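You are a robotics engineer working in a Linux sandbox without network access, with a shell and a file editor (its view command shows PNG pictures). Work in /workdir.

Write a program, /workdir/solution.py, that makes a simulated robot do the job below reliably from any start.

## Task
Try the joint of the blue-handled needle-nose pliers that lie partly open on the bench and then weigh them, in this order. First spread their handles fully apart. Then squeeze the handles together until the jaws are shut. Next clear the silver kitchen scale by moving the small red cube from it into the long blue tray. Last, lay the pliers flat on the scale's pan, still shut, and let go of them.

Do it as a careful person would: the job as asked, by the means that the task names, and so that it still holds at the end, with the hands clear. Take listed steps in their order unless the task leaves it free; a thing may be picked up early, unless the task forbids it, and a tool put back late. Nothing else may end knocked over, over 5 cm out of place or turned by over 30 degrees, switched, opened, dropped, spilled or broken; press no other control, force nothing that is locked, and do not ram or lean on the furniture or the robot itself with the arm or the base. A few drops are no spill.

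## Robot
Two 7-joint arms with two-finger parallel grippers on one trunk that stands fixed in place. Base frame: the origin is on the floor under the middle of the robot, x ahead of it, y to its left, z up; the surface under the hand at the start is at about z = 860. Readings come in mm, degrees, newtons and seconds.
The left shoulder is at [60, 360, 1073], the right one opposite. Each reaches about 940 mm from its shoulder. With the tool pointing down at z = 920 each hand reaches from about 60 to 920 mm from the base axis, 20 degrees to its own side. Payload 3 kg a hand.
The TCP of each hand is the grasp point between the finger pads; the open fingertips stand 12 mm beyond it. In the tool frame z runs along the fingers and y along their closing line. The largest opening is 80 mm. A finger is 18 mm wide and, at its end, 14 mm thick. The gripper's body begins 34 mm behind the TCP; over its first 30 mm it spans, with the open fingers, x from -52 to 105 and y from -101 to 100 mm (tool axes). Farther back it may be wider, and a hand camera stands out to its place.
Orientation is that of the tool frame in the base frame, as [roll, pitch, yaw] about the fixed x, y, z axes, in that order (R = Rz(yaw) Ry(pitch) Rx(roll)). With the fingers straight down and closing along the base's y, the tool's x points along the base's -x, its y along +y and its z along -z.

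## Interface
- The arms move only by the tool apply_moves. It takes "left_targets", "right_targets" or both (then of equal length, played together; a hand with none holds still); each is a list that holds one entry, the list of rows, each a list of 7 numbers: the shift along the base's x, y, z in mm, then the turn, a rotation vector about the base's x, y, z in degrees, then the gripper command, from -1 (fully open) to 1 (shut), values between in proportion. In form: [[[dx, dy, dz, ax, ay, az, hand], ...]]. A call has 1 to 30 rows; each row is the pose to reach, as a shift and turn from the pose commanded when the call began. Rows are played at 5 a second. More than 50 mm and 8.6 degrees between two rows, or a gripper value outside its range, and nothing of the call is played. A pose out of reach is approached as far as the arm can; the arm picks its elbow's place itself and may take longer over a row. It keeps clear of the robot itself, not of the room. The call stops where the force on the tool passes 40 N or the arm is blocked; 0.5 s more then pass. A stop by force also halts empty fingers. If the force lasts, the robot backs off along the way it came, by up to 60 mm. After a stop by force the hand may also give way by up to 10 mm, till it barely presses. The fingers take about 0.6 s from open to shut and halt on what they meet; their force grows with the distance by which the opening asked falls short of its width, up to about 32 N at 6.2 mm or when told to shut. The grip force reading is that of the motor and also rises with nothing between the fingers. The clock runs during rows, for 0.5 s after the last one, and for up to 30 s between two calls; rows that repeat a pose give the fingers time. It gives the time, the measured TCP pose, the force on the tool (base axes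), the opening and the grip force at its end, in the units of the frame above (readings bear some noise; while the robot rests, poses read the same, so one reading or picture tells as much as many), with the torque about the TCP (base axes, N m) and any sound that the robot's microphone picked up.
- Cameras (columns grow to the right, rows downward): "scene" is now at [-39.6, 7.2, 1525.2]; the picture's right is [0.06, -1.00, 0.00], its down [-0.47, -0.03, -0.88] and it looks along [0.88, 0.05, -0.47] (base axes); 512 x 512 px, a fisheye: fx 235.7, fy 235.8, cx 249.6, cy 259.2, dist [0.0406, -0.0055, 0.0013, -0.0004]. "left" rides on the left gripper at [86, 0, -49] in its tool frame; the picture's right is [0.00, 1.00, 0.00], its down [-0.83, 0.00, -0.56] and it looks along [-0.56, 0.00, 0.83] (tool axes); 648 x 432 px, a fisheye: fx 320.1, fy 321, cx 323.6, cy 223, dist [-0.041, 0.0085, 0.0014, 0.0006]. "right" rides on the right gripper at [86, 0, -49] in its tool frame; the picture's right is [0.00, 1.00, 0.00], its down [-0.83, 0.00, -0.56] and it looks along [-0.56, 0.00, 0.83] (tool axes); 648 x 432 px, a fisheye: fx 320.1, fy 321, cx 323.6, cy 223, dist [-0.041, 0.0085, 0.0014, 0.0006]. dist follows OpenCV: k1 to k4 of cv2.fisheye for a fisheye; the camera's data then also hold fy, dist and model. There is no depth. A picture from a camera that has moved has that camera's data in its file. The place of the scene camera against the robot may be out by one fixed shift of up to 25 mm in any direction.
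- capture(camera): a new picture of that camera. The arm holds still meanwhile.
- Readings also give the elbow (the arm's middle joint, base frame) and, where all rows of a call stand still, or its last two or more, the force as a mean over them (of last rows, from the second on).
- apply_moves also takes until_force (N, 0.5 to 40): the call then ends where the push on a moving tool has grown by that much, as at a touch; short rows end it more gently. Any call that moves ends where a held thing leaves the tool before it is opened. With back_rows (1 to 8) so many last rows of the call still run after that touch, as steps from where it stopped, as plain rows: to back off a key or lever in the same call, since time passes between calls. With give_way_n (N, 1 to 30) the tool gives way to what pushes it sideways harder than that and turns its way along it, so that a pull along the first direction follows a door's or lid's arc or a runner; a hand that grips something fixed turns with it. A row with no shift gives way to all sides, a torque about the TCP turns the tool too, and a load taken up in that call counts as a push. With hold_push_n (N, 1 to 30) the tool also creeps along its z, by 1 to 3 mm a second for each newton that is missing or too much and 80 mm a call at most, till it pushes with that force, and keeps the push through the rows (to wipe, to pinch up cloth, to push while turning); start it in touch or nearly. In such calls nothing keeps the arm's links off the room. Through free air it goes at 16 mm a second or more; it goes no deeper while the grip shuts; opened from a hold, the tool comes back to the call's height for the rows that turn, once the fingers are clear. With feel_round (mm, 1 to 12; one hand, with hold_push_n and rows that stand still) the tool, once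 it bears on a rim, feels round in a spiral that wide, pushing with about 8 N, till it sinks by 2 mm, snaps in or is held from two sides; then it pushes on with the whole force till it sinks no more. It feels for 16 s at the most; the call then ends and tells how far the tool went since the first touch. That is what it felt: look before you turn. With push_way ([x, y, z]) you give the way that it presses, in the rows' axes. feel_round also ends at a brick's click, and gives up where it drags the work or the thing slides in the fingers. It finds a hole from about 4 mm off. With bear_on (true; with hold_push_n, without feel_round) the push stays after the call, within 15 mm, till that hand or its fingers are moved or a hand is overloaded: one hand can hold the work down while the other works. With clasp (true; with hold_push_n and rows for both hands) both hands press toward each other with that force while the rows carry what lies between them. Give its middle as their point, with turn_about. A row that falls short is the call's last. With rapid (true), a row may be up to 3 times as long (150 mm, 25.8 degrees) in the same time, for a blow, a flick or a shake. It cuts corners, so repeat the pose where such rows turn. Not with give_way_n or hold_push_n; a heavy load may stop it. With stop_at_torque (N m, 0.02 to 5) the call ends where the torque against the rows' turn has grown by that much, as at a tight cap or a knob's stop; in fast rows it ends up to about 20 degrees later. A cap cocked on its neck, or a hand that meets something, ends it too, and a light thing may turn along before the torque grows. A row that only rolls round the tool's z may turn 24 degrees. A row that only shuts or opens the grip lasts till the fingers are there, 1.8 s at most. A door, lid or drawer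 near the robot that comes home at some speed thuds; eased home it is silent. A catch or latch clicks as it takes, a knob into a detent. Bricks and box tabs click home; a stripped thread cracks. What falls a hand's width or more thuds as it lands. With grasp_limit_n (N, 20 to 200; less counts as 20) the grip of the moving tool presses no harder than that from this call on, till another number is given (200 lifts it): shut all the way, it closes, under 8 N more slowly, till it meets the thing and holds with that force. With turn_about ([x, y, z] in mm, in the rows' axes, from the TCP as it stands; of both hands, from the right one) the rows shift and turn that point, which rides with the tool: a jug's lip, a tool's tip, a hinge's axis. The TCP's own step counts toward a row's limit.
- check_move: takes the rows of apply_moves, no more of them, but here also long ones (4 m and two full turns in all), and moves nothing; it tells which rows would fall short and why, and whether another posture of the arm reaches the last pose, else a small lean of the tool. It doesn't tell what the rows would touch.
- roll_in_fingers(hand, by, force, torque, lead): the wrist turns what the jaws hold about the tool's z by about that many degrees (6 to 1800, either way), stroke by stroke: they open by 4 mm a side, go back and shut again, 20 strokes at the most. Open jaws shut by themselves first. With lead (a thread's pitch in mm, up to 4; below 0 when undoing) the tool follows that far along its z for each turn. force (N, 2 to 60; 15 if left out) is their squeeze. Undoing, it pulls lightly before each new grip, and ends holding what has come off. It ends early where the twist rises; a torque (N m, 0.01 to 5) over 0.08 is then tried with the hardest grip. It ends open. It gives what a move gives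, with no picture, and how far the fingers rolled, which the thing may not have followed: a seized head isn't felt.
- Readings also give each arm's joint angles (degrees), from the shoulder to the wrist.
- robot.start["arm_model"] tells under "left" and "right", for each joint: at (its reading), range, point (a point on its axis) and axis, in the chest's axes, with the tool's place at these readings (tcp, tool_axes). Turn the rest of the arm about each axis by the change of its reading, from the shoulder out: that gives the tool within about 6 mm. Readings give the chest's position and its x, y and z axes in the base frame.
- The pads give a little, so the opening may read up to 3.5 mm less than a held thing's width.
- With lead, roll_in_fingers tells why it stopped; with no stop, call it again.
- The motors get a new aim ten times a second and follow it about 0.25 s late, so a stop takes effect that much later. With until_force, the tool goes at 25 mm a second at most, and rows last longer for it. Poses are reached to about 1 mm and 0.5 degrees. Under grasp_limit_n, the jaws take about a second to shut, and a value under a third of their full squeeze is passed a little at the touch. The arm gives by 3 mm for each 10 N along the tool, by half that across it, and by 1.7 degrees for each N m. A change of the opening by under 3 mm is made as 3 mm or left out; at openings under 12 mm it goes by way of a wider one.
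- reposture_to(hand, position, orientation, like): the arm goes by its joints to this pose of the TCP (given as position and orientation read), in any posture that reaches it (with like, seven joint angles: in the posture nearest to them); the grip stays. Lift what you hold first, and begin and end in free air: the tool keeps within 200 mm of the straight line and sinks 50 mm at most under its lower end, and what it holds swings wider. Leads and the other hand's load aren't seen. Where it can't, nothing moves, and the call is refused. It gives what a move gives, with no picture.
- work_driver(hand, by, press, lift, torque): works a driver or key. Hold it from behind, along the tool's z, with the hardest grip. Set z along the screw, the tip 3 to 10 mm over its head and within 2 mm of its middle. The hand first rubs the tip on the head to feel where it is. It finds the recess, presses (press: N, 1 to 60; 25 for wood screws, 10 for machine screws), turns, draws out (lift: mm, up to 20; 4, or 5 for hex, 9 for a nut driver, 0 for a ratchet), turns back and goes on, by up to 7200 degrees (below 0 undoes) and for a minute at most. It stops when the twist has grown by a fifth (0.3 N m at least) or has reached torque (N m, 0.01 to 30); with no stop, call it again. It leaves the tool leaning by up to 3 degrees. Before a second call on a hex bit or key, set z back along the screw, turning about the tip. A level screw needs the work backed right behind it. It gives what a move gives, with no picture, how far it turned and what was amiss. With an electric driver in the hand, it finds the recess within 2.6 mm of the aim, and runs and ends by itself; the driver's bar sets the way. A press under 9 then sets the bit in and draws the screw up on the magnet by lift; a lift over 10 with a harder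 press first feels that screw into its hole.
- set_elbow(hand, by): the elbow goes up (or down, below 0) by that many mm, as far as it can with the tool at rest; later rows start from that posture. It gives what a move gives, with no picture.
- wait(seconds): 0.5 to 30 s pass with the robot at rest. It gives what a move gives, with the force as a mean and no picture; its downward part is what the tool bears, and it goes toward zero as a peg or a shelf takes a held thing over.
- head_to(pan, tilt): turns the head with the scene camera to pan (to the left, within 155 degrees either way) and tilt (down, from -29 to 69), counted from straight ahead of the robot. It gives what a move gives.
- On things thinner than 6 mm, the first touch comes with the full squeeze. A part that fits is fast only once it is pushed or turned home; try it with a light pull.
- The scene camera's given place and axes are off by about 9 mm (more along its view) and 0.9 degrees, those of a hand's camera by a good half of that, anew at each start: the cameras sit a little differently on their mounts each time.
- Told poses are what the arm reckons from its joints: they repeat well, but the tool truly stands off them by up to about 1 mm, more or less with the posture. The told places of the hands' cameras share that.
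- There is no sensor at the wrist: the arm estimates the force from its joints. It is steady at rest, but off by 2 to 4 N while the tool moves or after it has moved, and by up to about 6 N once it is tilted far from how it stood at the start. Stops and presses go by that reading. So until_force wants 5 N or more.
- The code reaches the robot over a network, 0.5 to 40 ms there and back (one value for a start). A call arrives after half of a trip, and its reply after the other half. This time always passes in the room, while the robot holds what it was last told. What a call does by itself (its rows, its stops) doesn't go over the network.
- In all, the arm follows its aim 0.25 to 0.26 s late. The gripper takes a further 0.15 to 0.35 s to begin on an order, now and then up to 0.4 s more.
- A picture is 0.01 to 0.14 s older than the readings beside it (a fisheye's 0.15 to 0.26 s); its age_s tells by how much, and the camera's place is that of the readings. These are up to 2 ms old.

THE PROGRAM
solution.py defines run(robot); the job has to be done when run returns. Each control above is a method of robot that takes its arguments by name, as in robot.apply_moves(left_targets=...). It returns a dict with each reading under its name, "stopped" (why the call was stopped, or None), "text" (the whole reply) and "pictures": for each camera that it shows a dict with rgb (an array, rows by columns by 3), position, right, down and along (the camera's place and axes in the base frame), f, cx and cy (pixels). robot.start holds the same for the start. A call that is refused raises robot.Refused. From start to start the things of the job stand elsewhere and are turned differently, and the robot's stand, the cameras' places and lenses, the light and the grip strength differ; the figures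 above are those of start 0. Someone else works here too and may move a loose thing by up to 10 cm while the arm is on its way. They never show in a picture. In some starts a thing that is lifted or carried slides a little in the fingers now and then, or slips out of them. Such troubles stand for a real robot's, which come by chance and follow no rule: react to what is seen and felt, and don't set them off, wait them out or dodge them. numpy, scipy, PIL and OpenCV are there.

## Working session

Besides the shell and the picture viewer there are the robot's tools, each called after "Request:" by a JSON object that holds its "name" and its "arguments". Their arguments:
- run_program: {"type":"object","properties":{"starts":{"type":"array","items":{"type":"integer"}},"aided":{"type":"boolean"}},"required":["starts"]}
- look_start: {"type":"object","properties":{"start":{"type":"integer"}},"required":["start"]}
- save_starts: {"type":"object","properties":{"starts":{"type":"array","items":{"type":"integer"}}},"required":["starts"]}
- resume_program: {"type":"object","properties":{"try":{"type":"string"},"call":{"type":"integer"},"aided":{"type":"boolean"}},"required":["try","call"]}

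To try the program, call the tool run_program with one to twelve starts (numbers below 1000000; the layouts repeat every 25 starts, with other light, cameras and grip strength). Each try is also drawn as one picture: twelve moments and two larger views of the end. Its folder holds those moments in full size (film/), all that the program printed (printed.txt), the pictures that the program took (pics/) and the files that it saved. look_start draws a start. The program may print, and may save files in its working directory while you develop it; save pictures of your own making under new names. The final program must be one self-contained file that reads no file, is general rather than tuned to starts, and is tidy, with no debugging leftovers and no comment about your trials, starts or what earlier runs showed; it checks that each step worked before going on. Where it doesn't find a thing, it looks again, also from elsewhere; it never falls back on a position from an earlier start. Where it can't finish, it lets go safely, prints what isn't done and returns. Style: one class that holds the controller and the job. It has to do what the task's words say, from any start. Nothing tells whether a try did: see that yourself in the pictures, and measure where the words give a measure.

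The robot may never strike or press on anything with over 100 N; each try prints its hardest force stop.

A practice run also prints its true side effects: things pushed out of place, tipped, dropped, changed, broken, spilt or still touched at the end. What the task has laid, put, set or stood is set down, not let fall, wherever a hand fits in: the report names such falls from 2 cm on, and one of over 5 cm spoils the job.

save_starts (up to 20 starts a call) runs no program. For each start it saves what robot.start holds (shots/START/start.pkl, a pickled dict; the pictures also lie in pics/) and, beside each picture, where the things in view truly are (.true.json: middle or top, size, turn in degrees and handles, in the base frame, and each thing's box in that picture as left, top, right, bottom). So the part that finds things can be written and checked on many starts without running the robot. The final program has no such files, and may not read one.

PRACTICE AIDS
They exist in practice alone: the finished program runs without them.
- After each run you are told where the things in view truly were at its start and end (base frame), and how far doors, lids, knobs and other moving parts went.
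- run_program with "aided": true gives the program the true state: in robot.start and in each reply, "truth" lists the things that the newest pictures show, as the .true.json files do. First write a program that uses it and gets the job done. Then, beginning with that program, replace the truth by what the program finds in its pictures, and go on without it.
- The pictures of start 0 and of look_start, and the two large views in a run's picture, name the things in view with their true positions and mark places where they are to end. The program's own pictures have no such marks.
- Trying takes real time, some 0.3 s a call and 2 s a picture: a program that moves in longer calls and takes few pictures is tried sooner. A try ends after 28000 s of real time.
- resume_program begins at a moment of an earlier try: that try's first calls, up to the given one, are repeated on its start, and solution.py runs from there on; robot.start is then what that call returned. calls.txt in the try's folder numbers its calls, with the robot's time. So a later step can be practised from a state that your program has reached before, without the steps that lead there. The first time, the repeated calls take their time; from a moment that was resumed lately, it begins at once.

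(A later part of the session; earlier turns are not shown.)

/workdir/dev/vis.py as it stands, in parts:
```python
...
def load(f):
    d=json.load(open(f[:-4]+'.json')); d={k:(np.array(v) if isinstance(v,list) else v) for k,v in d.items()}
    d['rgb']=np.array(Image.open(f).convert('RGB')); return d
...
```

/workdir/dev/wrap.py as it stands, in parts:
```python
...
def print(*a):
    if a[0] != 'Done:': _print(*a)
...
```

Request:
{"name": "run_program", "arguments": {"starts": [100,101,102,103,104,105,106,107,108,109,110,111]}}

```text
start 100: the program ran to its end; ended at 159 s after 116 calls; force stops 0; side effects: none; picture: runs/022_start100/film.png
truly, at the start (base frame, mm): pliers handle middle [715.0, 47.0, 865.0], turned to 11.6 degrees (shut 0.0, open 30.0); test cube middle [712.0, 270.0, 893.0], turned 34.0 degrees; parts tray top [720.0, -115.0, 863.0], turned -180.0 degrees; needle-nose pliers middle [736.0, 21.0, 865.0], turned -152.0 degrees; kitchen scale pan top [700.0, 212.0, 878.0], turned -180.0 degrees; kitchen scale tare button middle [645.0, 316.0, 879.0], slid to -0.0 (shut 0.0, open 2.0); kitchen scale middle [700.0, 230.0, 869.0], turned -180.0 degrees; hex driver middle [828.0, 430.0, 866.0], turned 180.0 degrees; parts tray middle [720.0, -115.0, 872.0], turned -180.0 degrees; ball bearing middle [830.0, 530.0, 863.0], turned -180.0 degrees; ball bearing middle [830.0, 570.0, 863.0], turned -180.0 degrees; failed print middle [831.0, -280.0, 871.0], turned -180.0 degrees; failed print middle [850.0, 0.0, 871.0], turned 180.0 degrees; dryer dial middle [891.0, -200.0, 887.0], turned to -50.0 degrees (shut -50.0, open 50.0); printed wheel middle [900.0, 560.0, 866.0], turned -180.0 degrees
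truly, at the end (base frame, mm): pliers handle middle [685.0, 218.0, 883.0], turned to 0.0 degrees (shut 0.0, open 30.0); test cube middle [654.0, -111.0, 879.0], turned 33.0 degrees; parts tray top [720.0, -115.0, 863.0], turned -180.0 degrees; needle-nose pliers middle [710.0, 207.0, 883.0], turned -135.0 degrees; kitchen scale pan top [700.0, 212.0, 878.0], turned -180.0 degrees; meter dial middle [464.0, -755.0, 1038.0], turned to 0.0 degrees (shut -60.0, open 60.0); parts tray middle [720.0, -115.0, 872.0], turned -180.0 degrees; multimeter middle [465.0, -776.0, 1022.0], turned 178.0 degrees; failed print middle [850.0, 0.0, 871.0], turned 180.0 degrees; plain carton middle [479.0, -767.0, 971.0], turned -140.0 degrees; kitchen scale middle [700.0, 230.0, 869.0], turned -180.0 degrees; stickered carton middle [448.0, -747.0, 929.0], turned -173.0 degrees; plastic case middle [522.0, -735.0, 878.0], turned -168.0 degrees; dryer dial middle [891.0, -200.0, 887.0], turned to -50.0 degrees (shut -50.0, open 50.0)
truly, parts that move: pliers handle turns from 0 (shut) to 30 (open) degrees: 11.6 at the start, -0 to 30 on the way, 0 at the end; kitchen scale tare button slides from 0 (shut) to 2 (open) mm: -0 at the start, -0 to -0 on the way, -0 at the end; dryer dial turns from -50 (shut) to 50 (open) degrees: -50 at the start, -50 to -50 on the way, -50 at the end; exhaust switch turns from -12 (shut) to 12 (open) degrees: -12 at the start, -12 to -12 on the way, -12 at the end; bay light switch turns from -12 (shut) to 12 (open) degrees: 12 at the start, 12 to 12 on the way, 12 at the end; meter dial turns from -60 (shut) to 60 (open) degrees: 0 at the start, 0 to 0 on the way, 0 at the end; top tool cabinet drawer slides from 0 (shut) to 375 (open) mm: 0 at the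 start, 0 to 0 on the way, 0 at the end
Done: spread the handles fully apart
Done: squeeze the handles shut
Done: move the cube into the tray
Done: lay the shut pliers on the pan
Done: leave the cube in the tray and the pliers on the pan

start 101: the program ran to its end; ended at 159 s after 116 calls; force stops 0; side effects: none; picture: runs/022_start101/film.png
truly, at the start (base frame, mm): pliers handle middle [754.0, -19.0, 865.0], turned to 11.6 degrees (shut 0.0, open 30.0); test cube middle [838.0, 132.0, 893.0], turned -80.0 degrees; parts tray top [795.0, -221.0, 863.0], turned -178.0 degrees; needle-nose pliers middle [773.0, -46.0, 865.0], turned -156.0 degrees; kitchen scale pan top [800.0, 162.0, 878.0], turned 180.0 degrees; kitchen scale tare button middle [745.0, 266.0, 879.0], slid to -0.0 (shut 0.0, open 2.0); parts tray middle [795.0, -221.0, 872.0], turned -178.0 degrees; kitchen scale middle [800.0, 180.0, 869.0], turned 180.0 degrees; failed print middle [931.0, -330.0, 871.0], turned -180.0 degrees; fresh desiccant sachet middle [930.0, -440.0, 868.0]; hex driver middle [928.0, 380.0, 866.0], turned 180.0 degrees
truly, at the end (base frame, mm): pliers handle middle [780.0, 167.0, 883.0], turned to 0.0 degrees (shut 0.0, open 30.0); test cube middle [672.0, -220.0, 879.0], turned -109.0 degrees; parts tray top [795.0, -221.0, 863.0], turned -177.0 degrees; needle-nose pliers middle [804.0, 157.0, 883.0], turned -135.0 degrees; kitchen scale pan top [800.0, 162.0, 878.0], turned -180.0 degrees; kitchen scale middle [800.0, 180.0, 869.0], turned -180.0 degrees; meter dial middle [564.0, -805.0, 1038.0], turned to 0.0 degrees (shut -60.0, open 60.0); kitchen scale tare button middle [745.0, 266.0, 879.0], slid to -0.0 (shut 0.0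, open 2.0); parts tray middle [795.0, -221.0, 872.0], turned -177.0 degrees; multimeter middle [565.0, -826.0, 1022.0], turned 178.0 degrees
truly, parts that move: pliers handle turns from 0 (shut) to 30 (open) degrees: 11.6 at the start, -0 to 30 on the way, 0 at the end; kitchen scale tare button slides from 0 (shut) to 2 (open) mm: -0 at the start, -0 to -0 on the way, -0 at the end; dryer dial turns from -50 (shut) to 50 (open) degrees: -50 at the start, -50 to -50 on the way, -50 at the end; top tool cabinet drawer slides from 0 (shut) to 375 (open) mm: 0 at the start, 0 to 0 on the way, 0 at the end; second tool cabinet drawer slides from 0 (shut) to 375 (open) mm: 0 at the start, 0 to 0 on the way, 0 at the end; dryer start button slides from 0 (shut) to 3 (open) mm: -0 at the start, -0 to -0 on the way, -0 at the end; meter dial turns from -60 (shut) to 60 (open) degrees: 0 at the start, 0 to 0 on the way, 0 at the end
Done: spread the handles fully apart
Done: squeeze the handles shut
Done: move the cube into the tray
Done: lay the shut pliers on the pan
Done: leave the cube in the tray and the pliers on the pan

start 102: the program ran to its end; ended at 211 s after 148 calls; force stops 0; side effects: none; picture: runs/022_start102/film.png
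truly, at the start (base frame, mm): pliers handle middle [805.0, 17.0, 865.0], turned to 11.6 degrees (shut 0.0, open 30.0); test cube middle [866.0, 202.0, 893.0], turned 107.0 degrees; parts tray top [820.0, -115.0, 863.0], turned -180.0 degrees; needle-nose pliers middle [804.0, 50.0, 865.0], turned -9.0 degrees; kitchen scale pan top [800.0, 212.0, 878.0], turned -180.0 degrees; kitchen scale tare button middle [745.0, 316.0, 879.0], slid to -0.0 (shut 0.0, open 2.0); kitchen scale middle [800.0, 230.0, 869.0], turned -180.0 degrees; parts tray middle [820.0, -115.0, 872.0], turned -180.0 degrees; exhaust switch middle [737.0, -629.0, 1174.0], turned to -12.0 degrees (shut -12.0, open 12.0); bay light switch middle [737.0, -629.0, 1256.0], turned to 12.0 degrees (shut -12.0, open 12.0)
truly, at the end (base frame, mm): pliers handle middle [816.0, 211.0, 883.0], turned to 0.0 degrees (shut 0.0, open 30.0); test cube middle [727.0, -115.0, 879.0], turned 17.0 degrees; parts tray top [820.0, -115.0, 863.0], turned 180.0 degrees; needle-nose pliers middle [791.0, 221.0, 883.0], turned 46.0 degrees; kitchen scale pan top [800.0, 212.0, 878.0], turned 180.0 degrees; exhaust switch middle [737.0, -629.0, 1174.0], turned to -12.0 degrees (shut -12.0, open 12.0); meter dial middle [564.0, -755.0, 1038.0], turned to 0.0 degrees (shut -60.0, open 60.0); parts tray middle [820.0, -115.0, 872.0], turned 180.0 degrees; multimeter middle [565.0, -776.0, 1022.0], turned 178.0 degrees; plain carton middle [579.0, -767.0, 971.0], turned -140.0 degrees; stickered carton middle [548.0, -747.0, 929.0], turned -173.0 degrees; kitchen scale middle [800.0, 230.0, 869.0], turned 180.0 degrees
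truly, parts that move: pliers handle turns from 0 (shut) to 30 (open) degrees: 11.6 at the start, -0 to 30 on the way, 0 at the end; kitchen scale tare button slides from 0 (shut) to 2 (open) mm: -0 at the start, -0 to -0 on the way, -0 at the end; exhaust switch turns from -12 (shut) to 12 (open) degrees: -12 at the start, -12 to -12 on the way, -12 at the end; bay light switch turns from -12 (shut) to 12 (open) degrees: 12 at the start, 12 to 12 on the way, 12 at the end; meter dial turns from -60 (shut) to 60 (open) degrees: 0 at the start, 0 to 0 on the way, 0 at the end; dryer dial turns from -50 (shut) to 50 (open) degrees: -50 at the start, -50 to -50 on the way, -50 at the end; top tool cabinet drawer slides from 0 (shut) to 375 (open) mm: 0 at the start, 0 to 0 on the way, 0 at the end; dryer start button slides from 0 (shut) to 3 (open) mm: -0 at the start, -0 to -0 on the way, -0 at the end
Done: spread the handles fully apart
Done: squeeze the handles shut
Done: move the cube into the tray
Done: lay the shut pliers on the pan
Done: leave the cube in the tray and the pliers on the pan

start 103: the program ran to its end; ended at 158 s after 112 calls; force stops 0; side effects: none; picture: runs/022_start103/film.png
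truly, at the start (base frame, mm): pliers handle middle [719.0, -83.0, 865.0], turned to 11.6 degrees (shut 0.0, open 30.0); test cube middle [755.0, 71.0, 893.0], turned 136.0 degrees; parts tray top [720.0, -215.0, 863.0], turned 180.0 degrees; needle-nose pliers middle [705.0, -52.0, 865.0], turned 13.0 degrees; kitchen scale pan top [700.0, 112.0, 878.0], turned 180.0 degrees; kitchen scale tare button middle [645.0, 216.0, 879.0], slid to -0.0 (shut 0.0, open 2.0); parts tray middle [720.0, -215.0, 872.0], turned 180.0 degrees; kitchen scale middle [700.0, 130.0, 869.0], turned 180.0 degrees; failed print middle [830.0, -381.0, 871.0], turned 180.0 degrees; failed print middle [850.0, -100.0, 871.0], turned 180.0 degrees; dryer dial middle [891.0, -300.0, 887.0], turned to -50.0 degrees (shut -50.0, open 50.0); hex driver middle [829.0, 330.0, 866.0], turned 180.0 degrees; fresh desiccant sachet middle [830.0, -490.0, 868.0]
truly, at the end (base frame, mm): pliers handle middle [714.0, 109.0, 883.0], turned to 0.0 degrees (shut 0.0, open 30.0); test cube middle [629.0, -216.0, 879.0], turned 107.0 degrees; parts tray top [720.0, -215.0, 863.0], turned 180.0 degrees; needle-nose pliers middle [689.0, 119.0, 883.0], turned 45.0 degrees; kitchen scale pan top [701.0, 111.0, 878.0], turned -179.0 degrees; exhaust switch middle [637.0, -729.0, 1174.0], turned to -12.0 degrees (shut -12.0, open 12.0); kitchen scale middle [701.0, 129.0, 869.0], turned -179.0 degrees; kitchen scale tare button middle [645.0, 214.0, 879.0], slid to -0.0 (shut 0.0, open 2.0); failed print middle [850.0, -100.0, 871.0], turned 180.0 degrees; parts tray middle [720.0, -215.0, 872.0], turned 180.0 degrees; meter dial middle [464.0, -855.0, 1038.0], turned to 0.0 degrees (shut -60.0, open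 60.0)
truly, parts that move: pliers handle turns from 0 (shut) to 30 (open) degrees: 11.6 at the start, 0 to 30 on the way, 0 at the end; kitchen scale tare button slides from 0 (shut) to 2 (open) mm: -0 at the start, -0 to -0 on the way, -0 at the end; dryer dial turns from -50 (shut) to 50 (open) degrees: -50 at the start, -50 to -50 on the way, -50 at the end; exhaust switch turns from -12 (shut) to 12 (open) degrees: -12 at the start, -12 to -12 on the way, -12 at the end; meter dial turns from -60 (shut) to 60 (open) degrees: 0 at the start, 0 to 0 on the way, 0 at the end; top tool cabinet drawer slides from 0 (shut) to 375 (open) mm: 0 at the start, 0 to 0 on the way, 0 at the end; second tool cabinet drawer slides from 0 (shut) to 375 (open) mm: 0 at the start, 0 to 0 on the way, 0 at the end; dryer start button slides from 0 (shut) to 3 (open) mm: -0 at the start, -0 to -0 on the way, -0 at the end
Done: spread the handles fully apart
Done: squeeze the handles shut
Done: move the cube into the tray
Done: lay the shut pliers on the pan
Done: leave the cube in the tray and the pliers on the pan

start 104: the program ran to its end; ended at 318 s after 223 calls; force stops 0; side effects: none; picture: runs/022_start104/film.png
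truly, at the start (base frame, mm): pliers handle middle [670.0, -52.0, 865.0], turned to 11.6 degrees (shut 0.0, open 30.0); test cube middle [688.0, 107.0, 893.0], turned 144.0 degrees; parts tray top [699.0, -239.0, 863.0], turned -15.0 degrees; needle-nose pliers middle [689.0, -80.0, 865.0], turned -156.0 degrees; kitchen scale pan top [750.0, 112.0, 878.0], turned 180.0 degrees; kitchen scale tare button middle [695.0, 216.0, 879.0], slid to -0.0 (shut 0.0, open 2.0); kitchen scale middle [750.0, 130.0, 869.0], turned 180.0 degrees; hex driver middle [879.0, 330.0, 866.0], turned 180.0 degrees; parts tray middle [699.0, -239.0, 872.0], turned -15.0 degrees; ball bearing middle [880.0, 430.0, 863.0], turned 180.0 degrees; ball bearing middle [880.0, 470.0, 863.0], turned 180.0 degrees
truly, at the end (base frame, mm): pliers handle middle [735.0, 115.0, 883.0], turned to 0.0 degrees (shut 0.0, open 30.0); test cube middle [670.0, -230.0, 879.0], turned 133.0 degrees; parts tray top [699.0, -239.0, 863.0], turned -15.0 degrees; needle-nose pliers middle [759.0, 106.0, 883.0], turned -134.0 degrees; kitchen scale pan top [750.0, 112.0, 878.0], turned -180.0 degrees; kitchen scale middle [750.0, 130.0, 869.0], turned -180.0 degrees; exhaust switch middle [687.0, -729.0, 1174.0], turned to -12.0 degrees (shut -12.0, open 12.0); kitchen scale tare button middle [695.0, 216.0, 879.0], slid to -0.0 (shut 0.0, open 2.0); parts tray middle [699.0, -239.0, 872.0], turned -15.0 degrees; failed print middle [900.0, -100.0, 871.0], turned 180.0 degrees
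truly, parts that move: pliers handle turns from 0 (shut) to 30 (open) degrees: 11.6 at the start, -0 to 30 on the way, 0 at the end; kitchen scale tare button slides from 0 (shut) to 2 (open) mm: -0 at the start, -0 to -0 on the way, -0 at the end; dryer dial turns from -50 (shut) to 50 (open) degrees: -50 at the start, -50 to -50 on the way, -50 at the end; top tool cabinet drawer slides from 0 (shut) to 375 (open) mm: 0 at the start, 0 to 0 on the way, 0 at the end; second tool cabinet drawer slides from 0 (shut) to 375 (open) mm: 0 at the start, 0 to 0 on the way, 0 at the end; meter dial turns from -60 (shut) to 60 (open) degrees: 0 at the start, 0 to 0 on the way, 0 at the end; dryer start button slides from 0 (shut) to 3 (open) mm: -0 at the start, -0 to -0 on the way, -0 at the end; dryer lid turns from 0 (shut) to 100 (open) degrees: -0 at the start, -0 to -0 on the way, -0 at the end
Done: spread the handles fully apart
Done: squeeze the handles shut
Done: move the cube into the tray
Done: lay the shut pliers on the pan
Done: leave the cube in the tray and the pliers on the pan

start 105: the program ran to its end; ended at 187 s after 138 calls; force stops 0; side effects: none; picture: runs/022_start105/film.png
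truly, at the start (base frame, mm): pliers handle middle [636.0, 76.0, 865.0], turned to 11.6 degrees (shut 0.0, open 30.0); test cube middle [820.0, 184.0, 893.0], turned 48.0 degrees; parts tray top [735.0, -210.0, 863.0], turned 89.0 degrees; needle-nose pliers middle [607.0, 59.0, 865.0], turned 109.0 degrees; kitchen scale pan top [750.0, 212.0, 878.0], turned -180.0 degrees; kitchen scale tare button middle [695.0, 316.0, 879.0], slid to -0.0 (shut 0.0, open 2.0); kitchen scale middle [750.0, 230.0, 869.0], turned -180.0 degrees; parts tray middle [735.0, -210.0, 872.0], turned 89.0 degrees; hex driver middle [878.0, 430.0, 866.0], turned 180.0 degrees; ball bearing middle [880.0, 530.0, 863.0], turned -180.0 degrees; ball bearing middle [880.0, 570.0, 863.0], turned -180.0 degrees
truly, at the end (base frame, mm): pliers handle middle [763.0, 207.0, 883.0], turned to 0.0 degrees (shut 0.0, open 30.0); test cube middle [735.0, -122.0, 879.0], turned 78.0 degrees; parts tray top [735.0, -210.0, 863.0], turned 89.0 degrees; needle-nose pliers middle [738.0, 217.0, 883.0], turned 46.0 degrees; kitchen scale pan top [750.0, 212.0, 878.0], turned -180.0 degrees; exhaust switch middle [687.0, -629.0, 1174.0], turned to -12.0 degrees (shut -12.0, open 12.0); meter dial middle [514.0, -755.0, 1038.0], turned to 0.0 degrees (shut -60.0, open 60.0); multimeter middle [515.0, -776.0, 1022.0], turned 178.0 degrees; plain carton middle [529.0, -767.0, 971.0], turned -140.0 degrees; parts tray middle [735.0, -210.0, 872.0], turned 89.0 degrees; stickered carton middle [498.0, -747.0, 929.0], turned -173.0 degrees; kitchen scale middle [750.0, 230.0, 869.0], turned -180.0 degrees; failed print middle [900.0, 0.0, 871.0], turned 180.0 degrees; quick start booklet middle [447.0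, -779.0, 906.0], turned -168.0 degrees
truly, parts that move: pliers handle turns from 0 (shut) to 30 (open) degrees: 11.6 at the start, -0 to 30 on the way, 0 at the end; kitchen scale tare button slides from 0 (shut) to 2 (open) mm: -0 at the start, -0 to -0 on the way, -0 at the end; exhaust switch turns from -12 (shut) to 12 (open) degrees: -12 at the start, -12 to -12 on the way, -12 at the end; meter dial turns from -60 (shut) to 60 (open) degrees: 0 at the start, 0 to 0 on the way, 0 at the end; dryer dial turns from -50 (shut) to 50 (open) degrees: -50 at the start, -50 to -50 on the way, -50 at the end; top tool cabinet drawer slides from 0 (shut) to 375 (open) mm: 0 at the start, 0 to 0 on the way, 0 at the end; dryer start button slides from 0 (shut) to 3 (open) mm: -0 at the start, -0 to -0 on the way, -0 at the end
Done: spread the handles fully apart
Done: squeeze the handles shut
Done: move the cube into the tray
Done: lay the shut pliers on the pan
Done: leave the cube in the tray and the pliers on the pan

start 106: the program ran to its end; ended at 159 s after 117 calls; force stops 0; side effects: none; picture: runs/022_start106/film.png
truly, at the start (base frame, mm): pliers handle middle [659.0, -35.0, 865.0], turned to 11.6 degrees (shut 0.0, open 30.0); test cube middle [778.0, 238.0, 893.0], turned 166.0 degrees; parts tray top [770.0, -165.0, 863.0], turned 180.0 degrees; needle-nose pliers middle [663.0, -2.0, 865.0], turned -18.0 degrees; kitchen scale pan top [750.0, 162.0, 878.0], turned 180.0 degrees; parts tray middle [770.0, -165.0, 872.0], turned 180.0 degrees; kitchen scale tare button middle [695.0, 266.0, 879.0], slid to -0.0 (shut 0.0, open 2.0); kitchen scale middle [750.0, 180.0, 869.0], turned 180.0 degrees; failed print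 middle [880.0, -331.0, 871.0], turned 180.0 degrees; dryer dial middle [941.0, -250.0, 887.0], turned to -50.0 degrees (shut -50.0, open 50.0); failed print middle [900.0, -50.0, 871.0], turned 180.0 degrees; fresh desiccant sachet middle [880.0, -440.0, 868.0]
truly, at the end (base frame, mm): pliers handle middle [770.0, 157.0, 883.0], turned to 0.0 degrees (shut 0.0, open 30.0); test cube middle [712.0, -164.0, 879.0], turned 105.0 degrees; parts tray top [770.0, -165.0, 863.0], turned 180.0 degrees; needle-nose pliers middle [746.0, 168.0, 883.0], turned 41.0 degrees; kitchen scale pan top [751.0, 161.0, 878.0], turned -180.0 degrees; kitchen scale middle [751.0, 179.0, 869.0], turned -180.0 degrees; parts tray middle [770.0, -165.0, 872.0], turned 180.0 degrees; meter dial middle [514.0, -805.0, 1038.0], turned to 0.0 degrees (shut -60.0, open 60.0); kitchen scale tare button middle [695.0, 264.0, 879.0], slid to -0.0 (shut 0.0, open 2.0); failed print middle [900.0, -50.0, 871.0], turned 180.0 degrees; multimeter middle [514.0, -826.0, 1022.0], turned 178.0 degrees; plain carton middle [529.0, -817.0, 971.0], turned -140.0 degrees
truly, parts that move: pliers handle turns from 0 (shut) to 30 (open) degrees: 11.6 at the start, -0 to 30 on the way, 0 at the end; kitchen scale tare button slides from 0 (shut) to 2 (open) mm: -0 at the start, -0 to -0 on the way, -0 at the end; dryer dial turns from -50 (shut) to 50 (open) degrees: -50 at the start, -50 to -50 on the way, -50 at the end; exhaust switch turns from -12 (shut) to 12 (open) degrees: -12 at the start, -12 to -12 on the way, -12 at the end; meter dial turns from -60 (shut) to 60 (open) degrees: 0 at the start, 0 to 0 on the way, 0 at the end; top tool cabinet drawer slides from 0 (shut) to 375 (open) mm: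 0 at the start, 0 to 0 on the way, 0 at the end; dryer start button slides from 0 (shut) to 3 (open) mm: -0 at the start, -0 to -0 on the way, -0 at the end; second tool cabinet drawer slides from 0 (shut) to 375 (open) mm: 0 at the start, 0 to 0 on the way, 0 at the end
Done: spread the handles fully apart
Done: squeeze the handles shut
Done: move the cube into the tray
Done: lay the shut pliers on the pan
Done: leave the cube in the tray and the pliers on the pan

start 107: the program ran to its end; ended at 187 s after 133 calls; force stops 0; side effects: none; picture: runs/022_start107/film.png
truly, at the start (base frame, mm): pliers handle middle [734.0, -73.0, 865.0], turned to 11.6 degrees (shut 0.0, open 30.0); test cube middle [813.0, 144.0, 893.0], turned 159.0 degrees; parts tray top [758.0, -291.0, 863.0], turned -57.0 degrees; needle-nose pliers middle [722.0, -42.0, 865.0], turned 9.0 degrees; kitchen scale pan top [800.0, 112.0, 878.0], turned -180.0 degrees; parts tray middle [758.0, -291.0, 872.0], turned -57.0 degrees; kitchen scale tare button middle [745.0, 216.0, 879.0], slid to -0.0 (shut 0.0, open 2.0); kitchen scale middle [800.0, 130.0, 869.0], turned -180.0 degrees; failed print middle [931.0, -380.0, 871.0], turned -180.0 degrees; hex driver middle [928.0, 330.0, 866.0], turned 180.0 degrees; dryer dial middle [991.0, -300.0, 887.0], turned to -50.0 degrees (shut -50.0, open 50.0)
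truly, at the end (base frame, mm): pliers handle middle [818.0, 109.0, 883.0], turned to 0.0 degrees (shut 0.0, open 30.0); test cube middle [691.0, -187.0, 879.0], turned 159.0 degrees; parts tray top [758.0, -291.0, 863.0], turned -58.0 degrees; needle-nose pliers middle [794.0, 119.0, 883.0], turned 45.0 degrees; kitchen scale pan top [800.0, 112.0, 878.0], turned 180.0 degrees; kitchen scale middle [800.0, 130.0, 869.0], turned 180.0 degrees; kitchen scale tare button middle [745.0, 216.0, 879.0], slid to -0.0 (shut 0.0, open 2.0)
truly, parts that move: pliers handle turns from 0 (shut) to 30 (open) degrees: 11.6 at the start, -0 to 30 on the way, 0 at the end; kitchen scale tare button slides from 0 (shut) to 2 (open) mm: -0 at the start, -0 to -0 on the way, -0 at the end; dryer dial turns from -50 (shut) to 50 (open) degrees: -50 at the start, -50 to -50 on the way, -50 at the end; exhaust switch turns from -12 (shut) to 12 (open) degrees: -12 at the start, -12 to -12 on the way, -12 at the end; top tool cabinet drawer slides from 0 (shut) to 375 (open) mm: 0 at the start, 0 to 0 on the way, 0 at the end; dryer start button slides from 0 (shut) to 3 (open) mm: -0 at the start, -0 to -0 on the way, -0 at the end; second tool cabinet drawer slides from 0 (shut) to 375 (open) mm: 0 at the start, 0 to 0 on the way, 0 at the end
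Done: spread the handles fully apart
Done: squeeze the handles shut
Done: move the cube into the tray
Done: lay the shut pliers on the pan
Done: leave the cube in the tray and the pliers on the pan

start 108: the program ran to its end; ended at 192 s after 141 calls; force stops 0; side effects: none; picture: runs/022_start108/film.png
truly, at the start (base frame, mm): pliers handle middle [758.0, -53.0, 865.0], turned to 11.6 degrees (shut 0.0, open 30.0); test cube middle [801.0, 124.0, 893.0], turned 19.0 degrees; parts tray top [812.0, -196.0, 863.0], turned 178.0 degrees; needle-nose pliers middle [767.0, -85.0, 865.0], turned -176.0 degrees; kitchen scale pan top [800.0, 162.0, 878.0], turned 180.0 degrees; kitchen scale tare button middle [745.0, 266.0, 879.0], slid to -0.0 (shut 0.0, open 2.0); kitchen scale middle [800.0, 180.0, 869.0], turned 180.0 degrees; parts tray middle [812.0, -196.0, 872.0], turned 178.0 degrees; hex driver middle [928.0, 380.0, 866.0], turned 180.0 degrees
truly, at the end (base frame, mm): pliers handle middle [804.0, 174.0, 883.0], turned to 0.0 degrees (shut 0.0, open 30.0); test cube middle [750.0, -191.0, 879.0], turned -11.0 degrees; parts tray top [812.0, -196.0, 863.0], turned 178.0 degrees; needle-nose pliers middle [794.0, 150.0, 883.0], turned 135.0 degrees; kitchen scale pan top [800.0, 162.0, 878.0], turned 180.0 degrees; kitchen scale middle [800.0, 180.0, 869.0], turned 180.0 degrees; meter dial middle [564.0, -805.0, 1038.0], turned to 0.0 degrees (shut -60.0, open 60.0); parts tray middle [812.0, -196.0, 872.0], turned 178.0 degrees; kitchen scale tare button middle [745.0, 266.0, 879.0], slid to -0.0 (shut 0.0, open 2.0); multimeter middle [565.0, -826.0, 1022.0], turned 178.0 degrees
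truly, parts that move: pliers handle turns from 0 (shut) to 30 (open) degrees: 11.6 at the start, -0 to 30 on the way, 0 at the end; kitchen scale tare button slides from 0 (shut) to 2 (open) mm: -0 at the start, -0 to -0 on the way, -0 at the end; dryer dial turns from -50 (shut) to 50 (open) degrees: -50 at the start, -50 to -50 on the way, -50 at the end; top tool cabinet drawer slides from 0 (shut) to 375 (open) mm: 0 at the start, 0 to 0 on the way, 0 at the end; second tool cabinet drawer slides from 0 (shut) to 375 (open) mm: 0 at the start, 0 to 0 on the way, 0 at the end; dryer start button slides from 0 (shut) to 3 (open) mm: -0 at the start, -0 to -0 on the way, -0 at the end; dryer lid turns from 0 (shut) to 100 (open) degrees: -0 at the start, -0 to -0 on the way, -0 at the end; meter dial turns from -60 (shut) to 60 (open) degrees: 0 at the start, 0 to 0 on the way, 0 at the end
Done: spread the handles fully apart
Done: squeeze the handles shut
Done: move the cube into the tray
Done: lay the shut pliers on the pan
Done: leave the cube in the tray and the pliers on the pan

start 109: the program ran to its end; ended at 151 s after 112 calls; force stops 0; side effects: none; picture: runs/022_start109/film.png
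truly, at the start (base frame, mm): pliers handle middle [761.0, -17.0, 865.0], turned to 11.6 degrees (shut 0.0, open 30.0); test cube middle [761.0, 208.0, 893.0], turned 135.0 degrees; parts tray top [742.0, -156.0, 863.0], turned 175.0 degrees; needle-nose pliers middle [748.0, 15.0, 865.0], turned 11.0 degrees; kitchen scale pan top [750.0, 162.0, 878.0], turned 180.0 degrees; kitchen scale tare button middle [695.0, 266.0, 879.0], slid to -0.0 (shut 0.0, open 2.0); kitchen scale middle [750.0, 180.0, 869.0], turned 180.0 degrees; parts tray middle [742.0, -156.0, 872.0], turned 175.0 degrees; hex driver middle [878.0, 380.0, 866.0], turned 180.0 degrees; failed print middle [881.0, -330.0, 871.0], turned -180.0 degrees
truly, at the end (base frame, mm): pliers handle middle [764.0, 150.0, 883.0], turned to 0.0 degrees (shut 0.0, open 30.0); test cube middle [679.0, -147.0, 879.0], turned 104.0 degrees; parts tray top [742.0, -156.0, 863.0], turned 175.0 degrees; needle-nose pliers middle [740.0, 161.0, 883.0], turned 43.0 degrees; kitchen scale pan top [750.0, 162.0, 878.0], turned -180.0 degrees; parts tray middle [742.0, -156.0, 872.0], turned 175.0 degrees; kitchen scale middle [750.0, 180.0, 869.0], turned -180.0 degrees; meter dial middle [514.0, -805.0, 1038.0], turned to 0.0 degrees (shut -60.0, open 60.0); kitchen scale tare button middle [695.0, 266.0, 879.0], slid to -0.0 (shut 0.0, open 2.0); failed print middle [900.0, -50.0, 871.0], turned 180.0 degrees; multimeter middle [515.0, -826.0, 1022.0], turned 178.0 degrees; plain carton middle [529.0, -817.0, 971.0], turned -140.0 degrees
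truly, parts that move: pliers handle turns from 0 (shut) to 30 (open) degrees: 11.6 at the start, -0 to 30 on the way, 0 at the end; kitchen scale tare button slides from 0 (shut) to 2 (open) mm: -0 at the start, -0 to -0 on the way, -0 at the end; meter dial turns from -60 (shut) to 60 (open) degrees: 0 at the start, 0 to 0 on the way, 0 at the end; dryer dial turns from -50 (shut) to 50 (open) degrees: -50 at the start, -50 to -50 on the way, -50 at the end; top tool cabinet drawer slides from 0 (shut) to 375 (open) mm: 0 at the start, 0 to 0 on the way, 0 at the end; dryer start button slides from 0 (shut) to 3 (open) mm: -0 at the start, -0 to -0 on the way, -0 at the end; second tool cabinet drawer slides from 0 (shut) to 375 (open) mm: 0 at the start, 0 to 0 on the way, 0 at the end
Done: spread the handles fully apart
Done: squeeze the handles shut
Done: move the cube into the tray
Done: lay the shut pliers on the pan
Done: leave the cube in the tray and the pliers on the pan

start 110: the program ran to its end; ended at 190 s after 141 calls; force stops 0; side effects: none; picture: runs/022_start110/film.png
truly, at the start (base frame, mm): pliers handle middle [731.0, -43.0, 865.0], turned to 11.6 degrees (shut 0.0, open 30.0); test cube middle [728.0, 242.0, 893.0], turned 53.0 degrees; parts tray top [770.0, -165.0, 863.0], turned 180.0 degrees; needle-nose pliers middle [751.0, -16.0, 865.0], turned -48.0 degrees; kitchen scale pan top [750.0, 162.0, 878.0], turned 180.0 degrees; kitchen scale tare button middle [695.0, 266.0, 879.0], slid to -0.0 (shut 0.0, open 2.0); kitchen scale middle [750.0, 180.0, 869.0], turned 180.0 degrees; parts tray middle [770.0, -165.0, 872.0], turned 180.0 degrees
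truly, at the end (base frame, mm): pliers handle middle [745.0, 151.0, 883.0], turned to 0.0 degrees (shut 0.0, open 30.0); test cube middle [677.0, -158.0, 879.0], turned 22.0 degrees; parts tray top [770.0, -165.0, 863.0], turned 180.0 degrees; needle-nose pliers middle [755.0, 176.0, 883.0], turned -44.0 degrees; kitchen scale pan top [750.0, 162.0, 878.0], turned 180.0 degrees; kitchen scale middle [750.0, 180.0, 869.0], turned 180.0 degrees; parts tray middle [770.0, -165.0, 872.0], turned 180.0 degrees; meter dial middle [514.0, -805.0, 1038.0], turned to 0.0 degrees (shut -60.0, open 60.0); kitchen scale tare button middle [695.0, 266.0, 879.0], slid to -0.0 (shut 0.0, open 2.0); failed print middle [900.0, -50.0, 871.0], turned 180.0 degrees; multimeter middle [514.0, -826.0, 1022.0], turned 178.0 degrees; plain carton middle [529.0, -817.0, 971.0], turned -140.0 degrees
truly, parts that move: pliers handle turns from 0 (shut) to 30 (open) degrees: 11.6 at the start, -0 to 30 on the way, 0 at the end; kitchen scale tare button slides from 0 (shut) to 2 (open) mm: -0 at the start, -0 to -0 on the way, -0 at the end; exhaust switch turns from -12 (shut) to 12 (open) degrees: -12 at the start, -12 to -12 on the way, -12 at the end; meter dial turns from -60 (shut) to 60 (open) degrees: 0 at the start, 0 to 0 on the way, 0 at the end; dryer dial turns from -50 (shut) to 50 (open) degrees: -50 at the start, -50 to -50 on the way, -50 at the end; top tool cabinet drawer slides from 0 (shut) to 375 (open) mm: 0 at the start, 0 to 0 on the way, 0 at the end; dryer start button slides from 0 (shut) to 3 (open) mm: -0 at the start, -0 to -0 on the way, -0 at the end; second tool cabinet drawer slides from 0 (shut) to 375 (open) mm: 0 at the start, 0 to 0 on the way, 0 at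 the end
Done: spread the handles fully apart
Done: squeeze the handles shut
Done: move the cube into the tray
Done: lay the shut pliers on the pan
Done: leave the cube in the tray and the pliers on the pan

start 111: the program ran to its end; ended at 250 s after 184 calls; force stops 0; side effects: none; picture: runs/022_start111/film.png
truly, at the start (base frame, mm): pliers handle middle [728.0, -3.0, 865.0], turned to 11.6 degrees (shut 0.0, open 30.0); test cube middle [764.0, 136.0, 893.0], turned 177.0 degrees; parts tray top [770.0, -165.0, 863.0], turned 180.0 degrees; needle-nose pliers middle [715.0, -35.0, 865.0], turned 148.0 degrees; kitchen scale pan top [750.0, 162.0, 878.0], turned 180.0 degrees; kitchen scale tare button middle [695.0, 266.0, 879.0], slid to -0.0 (shut 0.0, open 2.0); kitchen scale middle [750.0, 180.0, 869.0], turned 180.0 degrees; parts tray middle [770.0, -165.0, 872.0], turned 180.0 degrees
truly, at the end (base frame, mm): pliers handle middle [755.0, 179.0, 883.0], turned to 0.0 degrees (shut 0.0, open 30.0); test cube middle [707.0, -163.0, 879.0], turned 114.0 degrees; parts tray top [770.0, -165.0, 863.0], turned 180.0 degrees; needle-nose pliers middle [745.0, 155.0, 883.0], turned 135.0 degrees; kitchen scale pan top [750.0, 162.0, 878.0], turned 180.0 degrees; kitchen scale middle [750.0, 180.0, 869.0], turned 180.0 degrees; parts tray middle [770.0, -165.0, 872.0], turned 180.0 degrees; meter dial middle [514.0, -805.0, 1038.0], turned to 0.0 degrees (shut -60.0, open 60.0); kitchen scale tare button middle [695.0, 266.0, 879.0], slid to -0.0 (shut 0.0, open 2.0); failed print middle [900.0, -50.0, 871.0], turned 180.0 degrees; multimeter middle [514.0, -826.0, 1022.0], turned 178.0 degrees; plain carton middle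 [529.0, -817.0, 971.0], turned -140.0 degrees
truly, parts that move: pliers handle turns from 0 (shut) to 30 (open) degrees: 11.6 at the start, -0 to 30 on the way, 0 at the end; kitchen scale tare button slides from 0 (shut) to 2 (open) mm: -0 at the start, -0 to -0 on the way, -0 at the end; meter dial turns from -60 (shut) to 60 (open) degrees: 0 at the start, 0 to 0 on the way, 0 at the end; dryer dial turns from -50 (shut) to 50 (open) degrees: -50 at the start, -50 to -50 on the way, -50 at the end; top tool cabinet drawer slides from 0 (shut) to 375 (open) mm: 0 at the start, 0 to 0 on the way, 0 at the end; dryer start button slides from 0 (shut) to 3 (open) mm: -0 at the start, -0 to -0 on the way, -0 at the end; second tool cabinet drawer slides from 0 (shut) to 375 (open) mm: 0 at the start, 0 to 0 on the way, 0 at the end
Done: spread the handles fully apart
Done: squeeze the handles shut
Done: move the cube into the tray
Done: lay the shut pliers on the pan
Done: leave the cube in the tray and the pliers on the pan
```

```bash
cd /workdir && ls runs/022_start104/pics | head -8; ls runs/022_start104/pics | wc -l; cat runs/022_start104/pics/$(ls runs/022_start104/pics | grep json | sed -n 5p); echo; ls runs/022_start104/film; cat > dev/seq.py <<'E'
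import sys,re,glob,json
for d in sys.argv[1:]:
    L=[l.split() for l in open(d+'/calls.txt')]
    s=''.join({'apply_moves':'m','capture':'C','check_move':'k'}[l[3]] for l in L)
    s=re.sub(r'm+',lambda m:str(len(m.group())) ,s)
    print(d.split('start')[1],s)
E
python3 dev/seq.py runs/020_start2* runs/022_start1*
```

```text
000_left.json
000_left.png
000_right.json
000_right.png
000_scene.json
000_scene.png
003_left.json
003_left.png
122
{"position": [658.0, 17.1, 1007.4], "right": [0.9994, 0.0348, 0.0035], "down": [0.0269, -0.828, 0.56], "along": [0.0224, -0.5596, -0.8284], "f": 320.1, "cx": 323.6, "cy": 223.0, "fy": 321.0, "dist": [-0.041, 0.0085, 0.0014, 0.0006], "model": "fisheye", "age_s": 0.203}
00_0s.png
01_22s.png
02_48s.png
03_65s.png
04_81s.png
05_105s.png
06_125s.png
07_156s.png
08_184s.png
09_217s.png
10_272s.png
11_318s.png
20 2C1C1Ck1Ck2C8Ck1Ck2C5Ck1Ck2C6C1Ck1Ck2C15C5C1Ck1Ck2C4C1C1C1C1C1C1CC4C1C1C
21 2C1C1Ck1Ck2C8Ck1Ck2C5Ck1Ck2C6C1Ck1Ck2C14C5C1Ck1Ck2C4C1C1C1C1C1C1CC4C1C1C
22 2C1C1Ck1Ck2C4C1C1C4C1Ck1Ck2C8Ck1Ck2C5Ck1Ck2C6C1Ck1Ck2C13C5C1Ck1Ck2C4C1C1C2C1CC4C1C1C
23 2C1C1Ck1Ck2C4C1C2C1C2C4C1Ck1Ck2C8Ck1Ck2C5Ck1Ck2C6C1Ck1Ck2C13C5C1Ck1Ck2C4C1C1C1C1C1C1CC4C1C1C
24 2C1C1Ck2Ck2C4C1C1C4C1Ck1Ck2C8Ck1Ck2C5Ck1Ck2C6C1Ck1Ck2C2C1Ck1Ck2C14C5C1Ck1Ck2C4C1C1C1C1CC4C1C1C
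100 2C1C1Ck1Ck2C8Ck1Ck2C5Ck1Ck2C6C1Ck1Ck2C14C5C1Ck1Ck2C4C1C1C1C1C1C1CC4C1C1C
101 2C1C1Ck1Ck2C8Ck1Ck2C5Ck1Ck2C6C1Ck1Ck2C14C5C1Ck1Ck2C4C1C1C1C1C1C1CC4C1C1C
102 2C1C1Ck1Ck2C4C5C1Ck1Ck2C8Ck1Ck2C5Ck1Ck2C6C1Ck1Ck2C14C5C1Ck1Ck2C2C1Ck1Ck2C4C1C1C1C1C1C1CC4C1C1C
103 2C1C1Ck1Ck2C8Ck1Ck2C5Ck1Ck2C6C1Ck1Ck2C14C5C1Ck1Ck2C4C1C1C1C1CC4C1C1C
104 2C1C1Ck1Ck2C2Ck1Ck2C4C1C1C4C1Ck1Ck2C8Ck1Ck2C5Ck1Ck2C6C1Ck1Ck2C13C1Ck1Ck2C12C5C1Ck1Ck2C4C1C4C1Ck1Ck2C4C4C1Ck1Ck2C7C1Ck1Ck2C4C1C1C1C1CC4C1C1C
105 2C1C1Ck1Ck2C4C1C1C4C1Ck1Ck2C8Ck1Ck2C5Ck1Ck2C6C1Ck1Ck2C13C5C1Ck1Ck2C4C1C1C1C1C1C1CC4C1C1C
106 2C1C1Ck1Ck2C8Ck1Ck2C5Ck1Ck2C6C1Ck1Ck2C15C5C1Ck1Ck2C4C1C1C1C1C1C1CC4C1C1C
107 2C1C1Ck1Ck2C8Ck1Ck2C5Ck1Ck2C6C1Ck1Ck2C8C1Ck1Ck2C13C5C1Ck1Ck2C4C1C1C1C1C1C1CC4C1C1C
108 2C1C1Ck1Ck2C8Ck1Ck2C5Ck1Ck1Ck2C4C1C1C4C1Ck1Ck2C6C1Ck1Ck2C13C5C1Ck1Ck2C4C1C1C1C1C1C1CC4C1C1C
109 2C1C1Ck1Ck2C8Ck1Ck2C5Ck1Ck2C6C1Ck1Ck2C14C5C1Ck1Ck2C4C1C1C1C1CC4C1C1C
110 2C1C1Ck1Ck2C4C1C1C4C1Ck1Ck2C8Ck1Ck2C5Ck1Ck2C6C1Ck1Ck2C15C5C1Ck1Ck2C4C1C1C1C1C1C2CC4C1C1C
111 2C1C1Ck1Ck2C8Ck1Ck2C5Ck1Ck2C6C1Ck1Ck2C8C1Ck1Ck2C13C5C1Ck1Ck2C7C1Ck1Ck2C7C1Ck1Ck2C7C1Ck1Ck2C4C1C1C1C1C1C1CC4C1C1C
```

```bash
cd /workdir && cat > dev/surveys.py <<'E'
import sys,glob,json,cv2,numpy as np
rows=[]
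for d in sys.argv[2:]:
    ims=[]
    for j in sorted(glob.glob(d+'/pics/*_left.json'))[1:]:
        c=json.load(open(j))
        if c['position'][2]<1200: continue
        im=cv2.imread(j[:-4]+'png')
        X,Y=np.meshgrid(np.arange(900,540,-2.2),np.arange(340,-340,-2.2),indexing='ij')
        P=np.stack([X,Y,np.full_like(X,872)],-1)-c['position']
        Q=P@np.column_stack([c['right'],c['down'],c['along']])
        r=np.hypot(Q[...,0],Q[...,1]);a=np.arctan2(r,Q[...,2]);s=a*np.polyval([*c['dist'][::-1],1],a*a)/r
        o=cv2.remap(im,(c['cx']+c['f']*s*Q[...,0]).astype('f4'),(c['cy']+c['fy']*s*Q[...,1]).astype('f4'),cv2.INTER_LINEAR)
        cv2.putText(o,d.split('start')[1]+' #'+j.split('/')[-1][:3],(3,14),0,0.5,(0,0,0),3);cv2.putText(o,d.split('start')[1]+' #'+j.split('/')[-1][:3],(3,14),0,0.5,(0,255,255),1)
        ims.append(o)
    rows+=ims
while len(rows)%5: rows.append(np.zeros_like(rows[0]))
cv2.imwrite(sys.argv[1],np.vstack([np.hstack(rows[i:i+5]) for i in range(0,len(rows),5)]))
E
python3 dev/surveys.py dev/sheet1.png runs/022_start104 runs/022_start111 runs/022_start107 runs/022_start102 runs/020_start24 runs/022_start108
```

```text
(no output)
```

View /workdir/dev/sheet1.png

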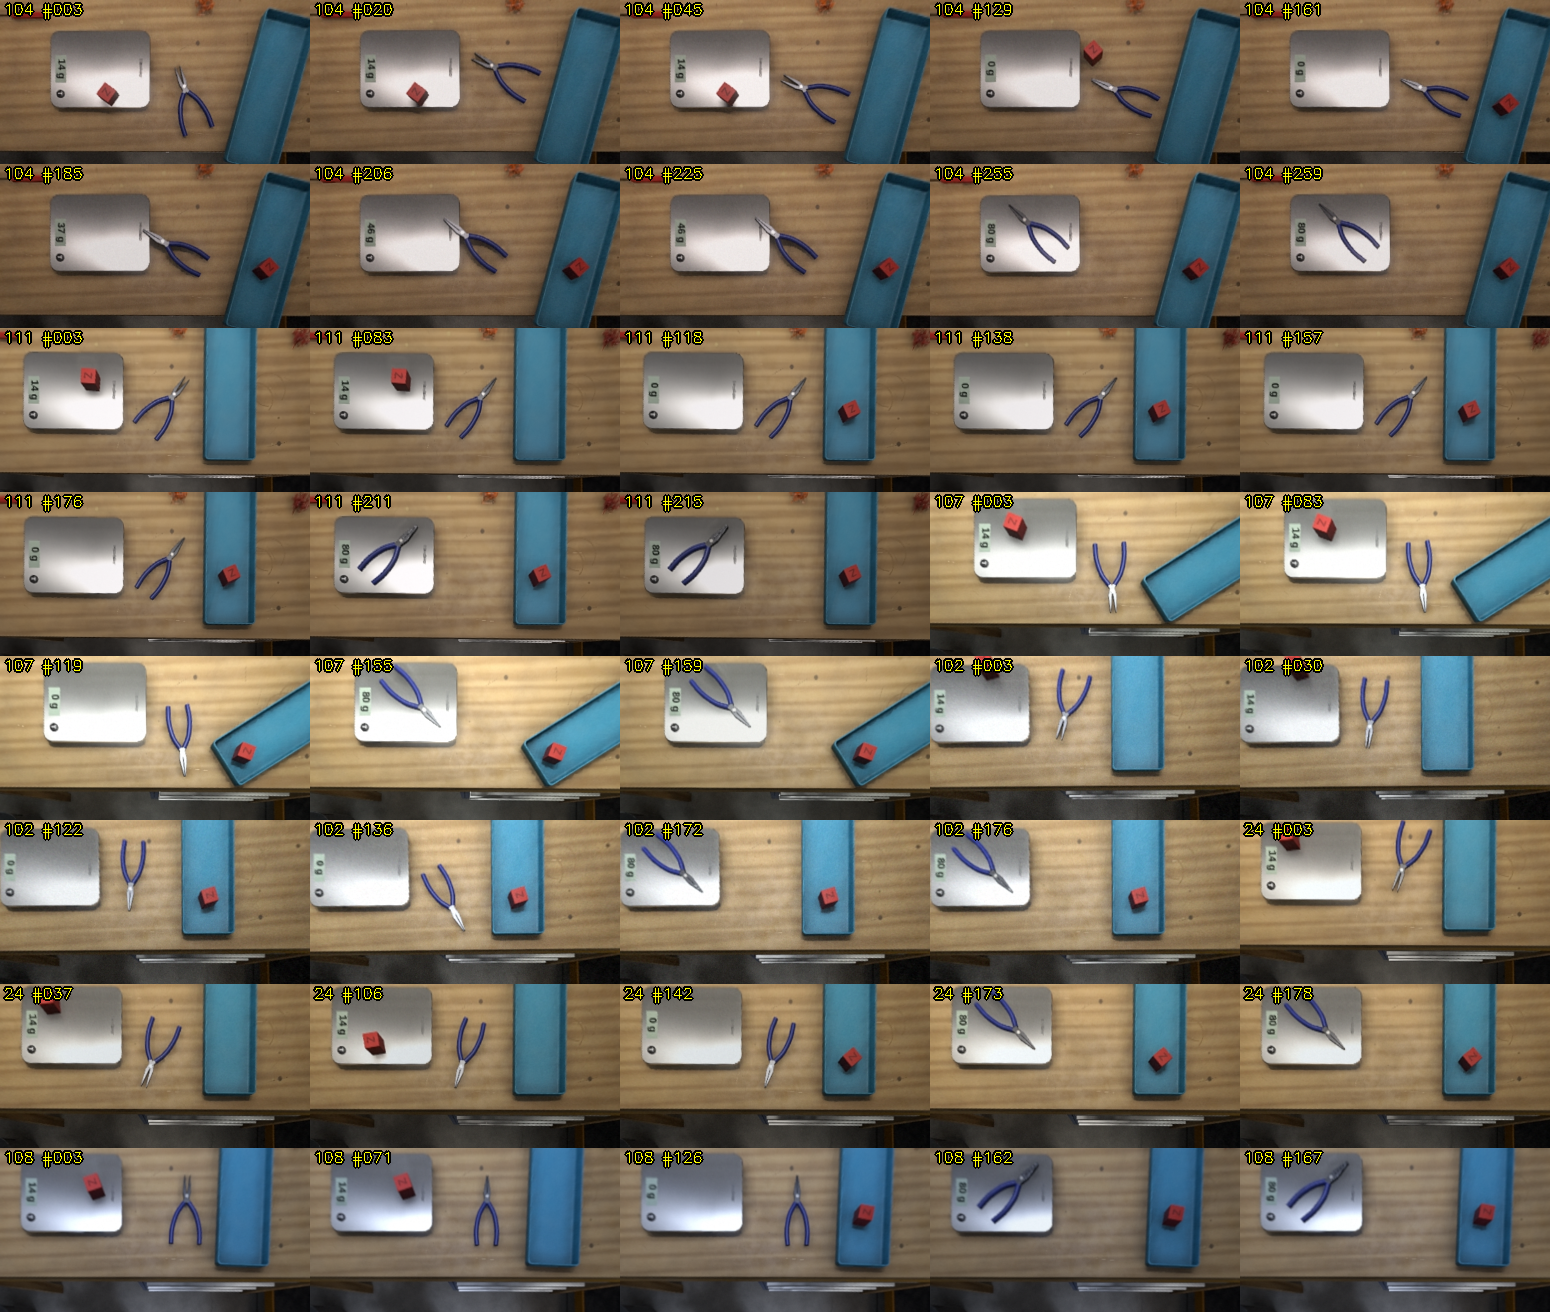

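```bash
cd /workdir && sed -i "s/ Y{s.T.get('tray')}\")/ Y{s.T.get('tray')} S{s.T.get('scale')} B{s.raw.get('kitchen scale tare button',{}).get('centre')}\")/" dev/wrap.py && cat main.py dev/wrap.py > solution.py && python3 -c "import ast;ast.parse(open('solution.py').read());print('ok')"
```

```text
ok
```

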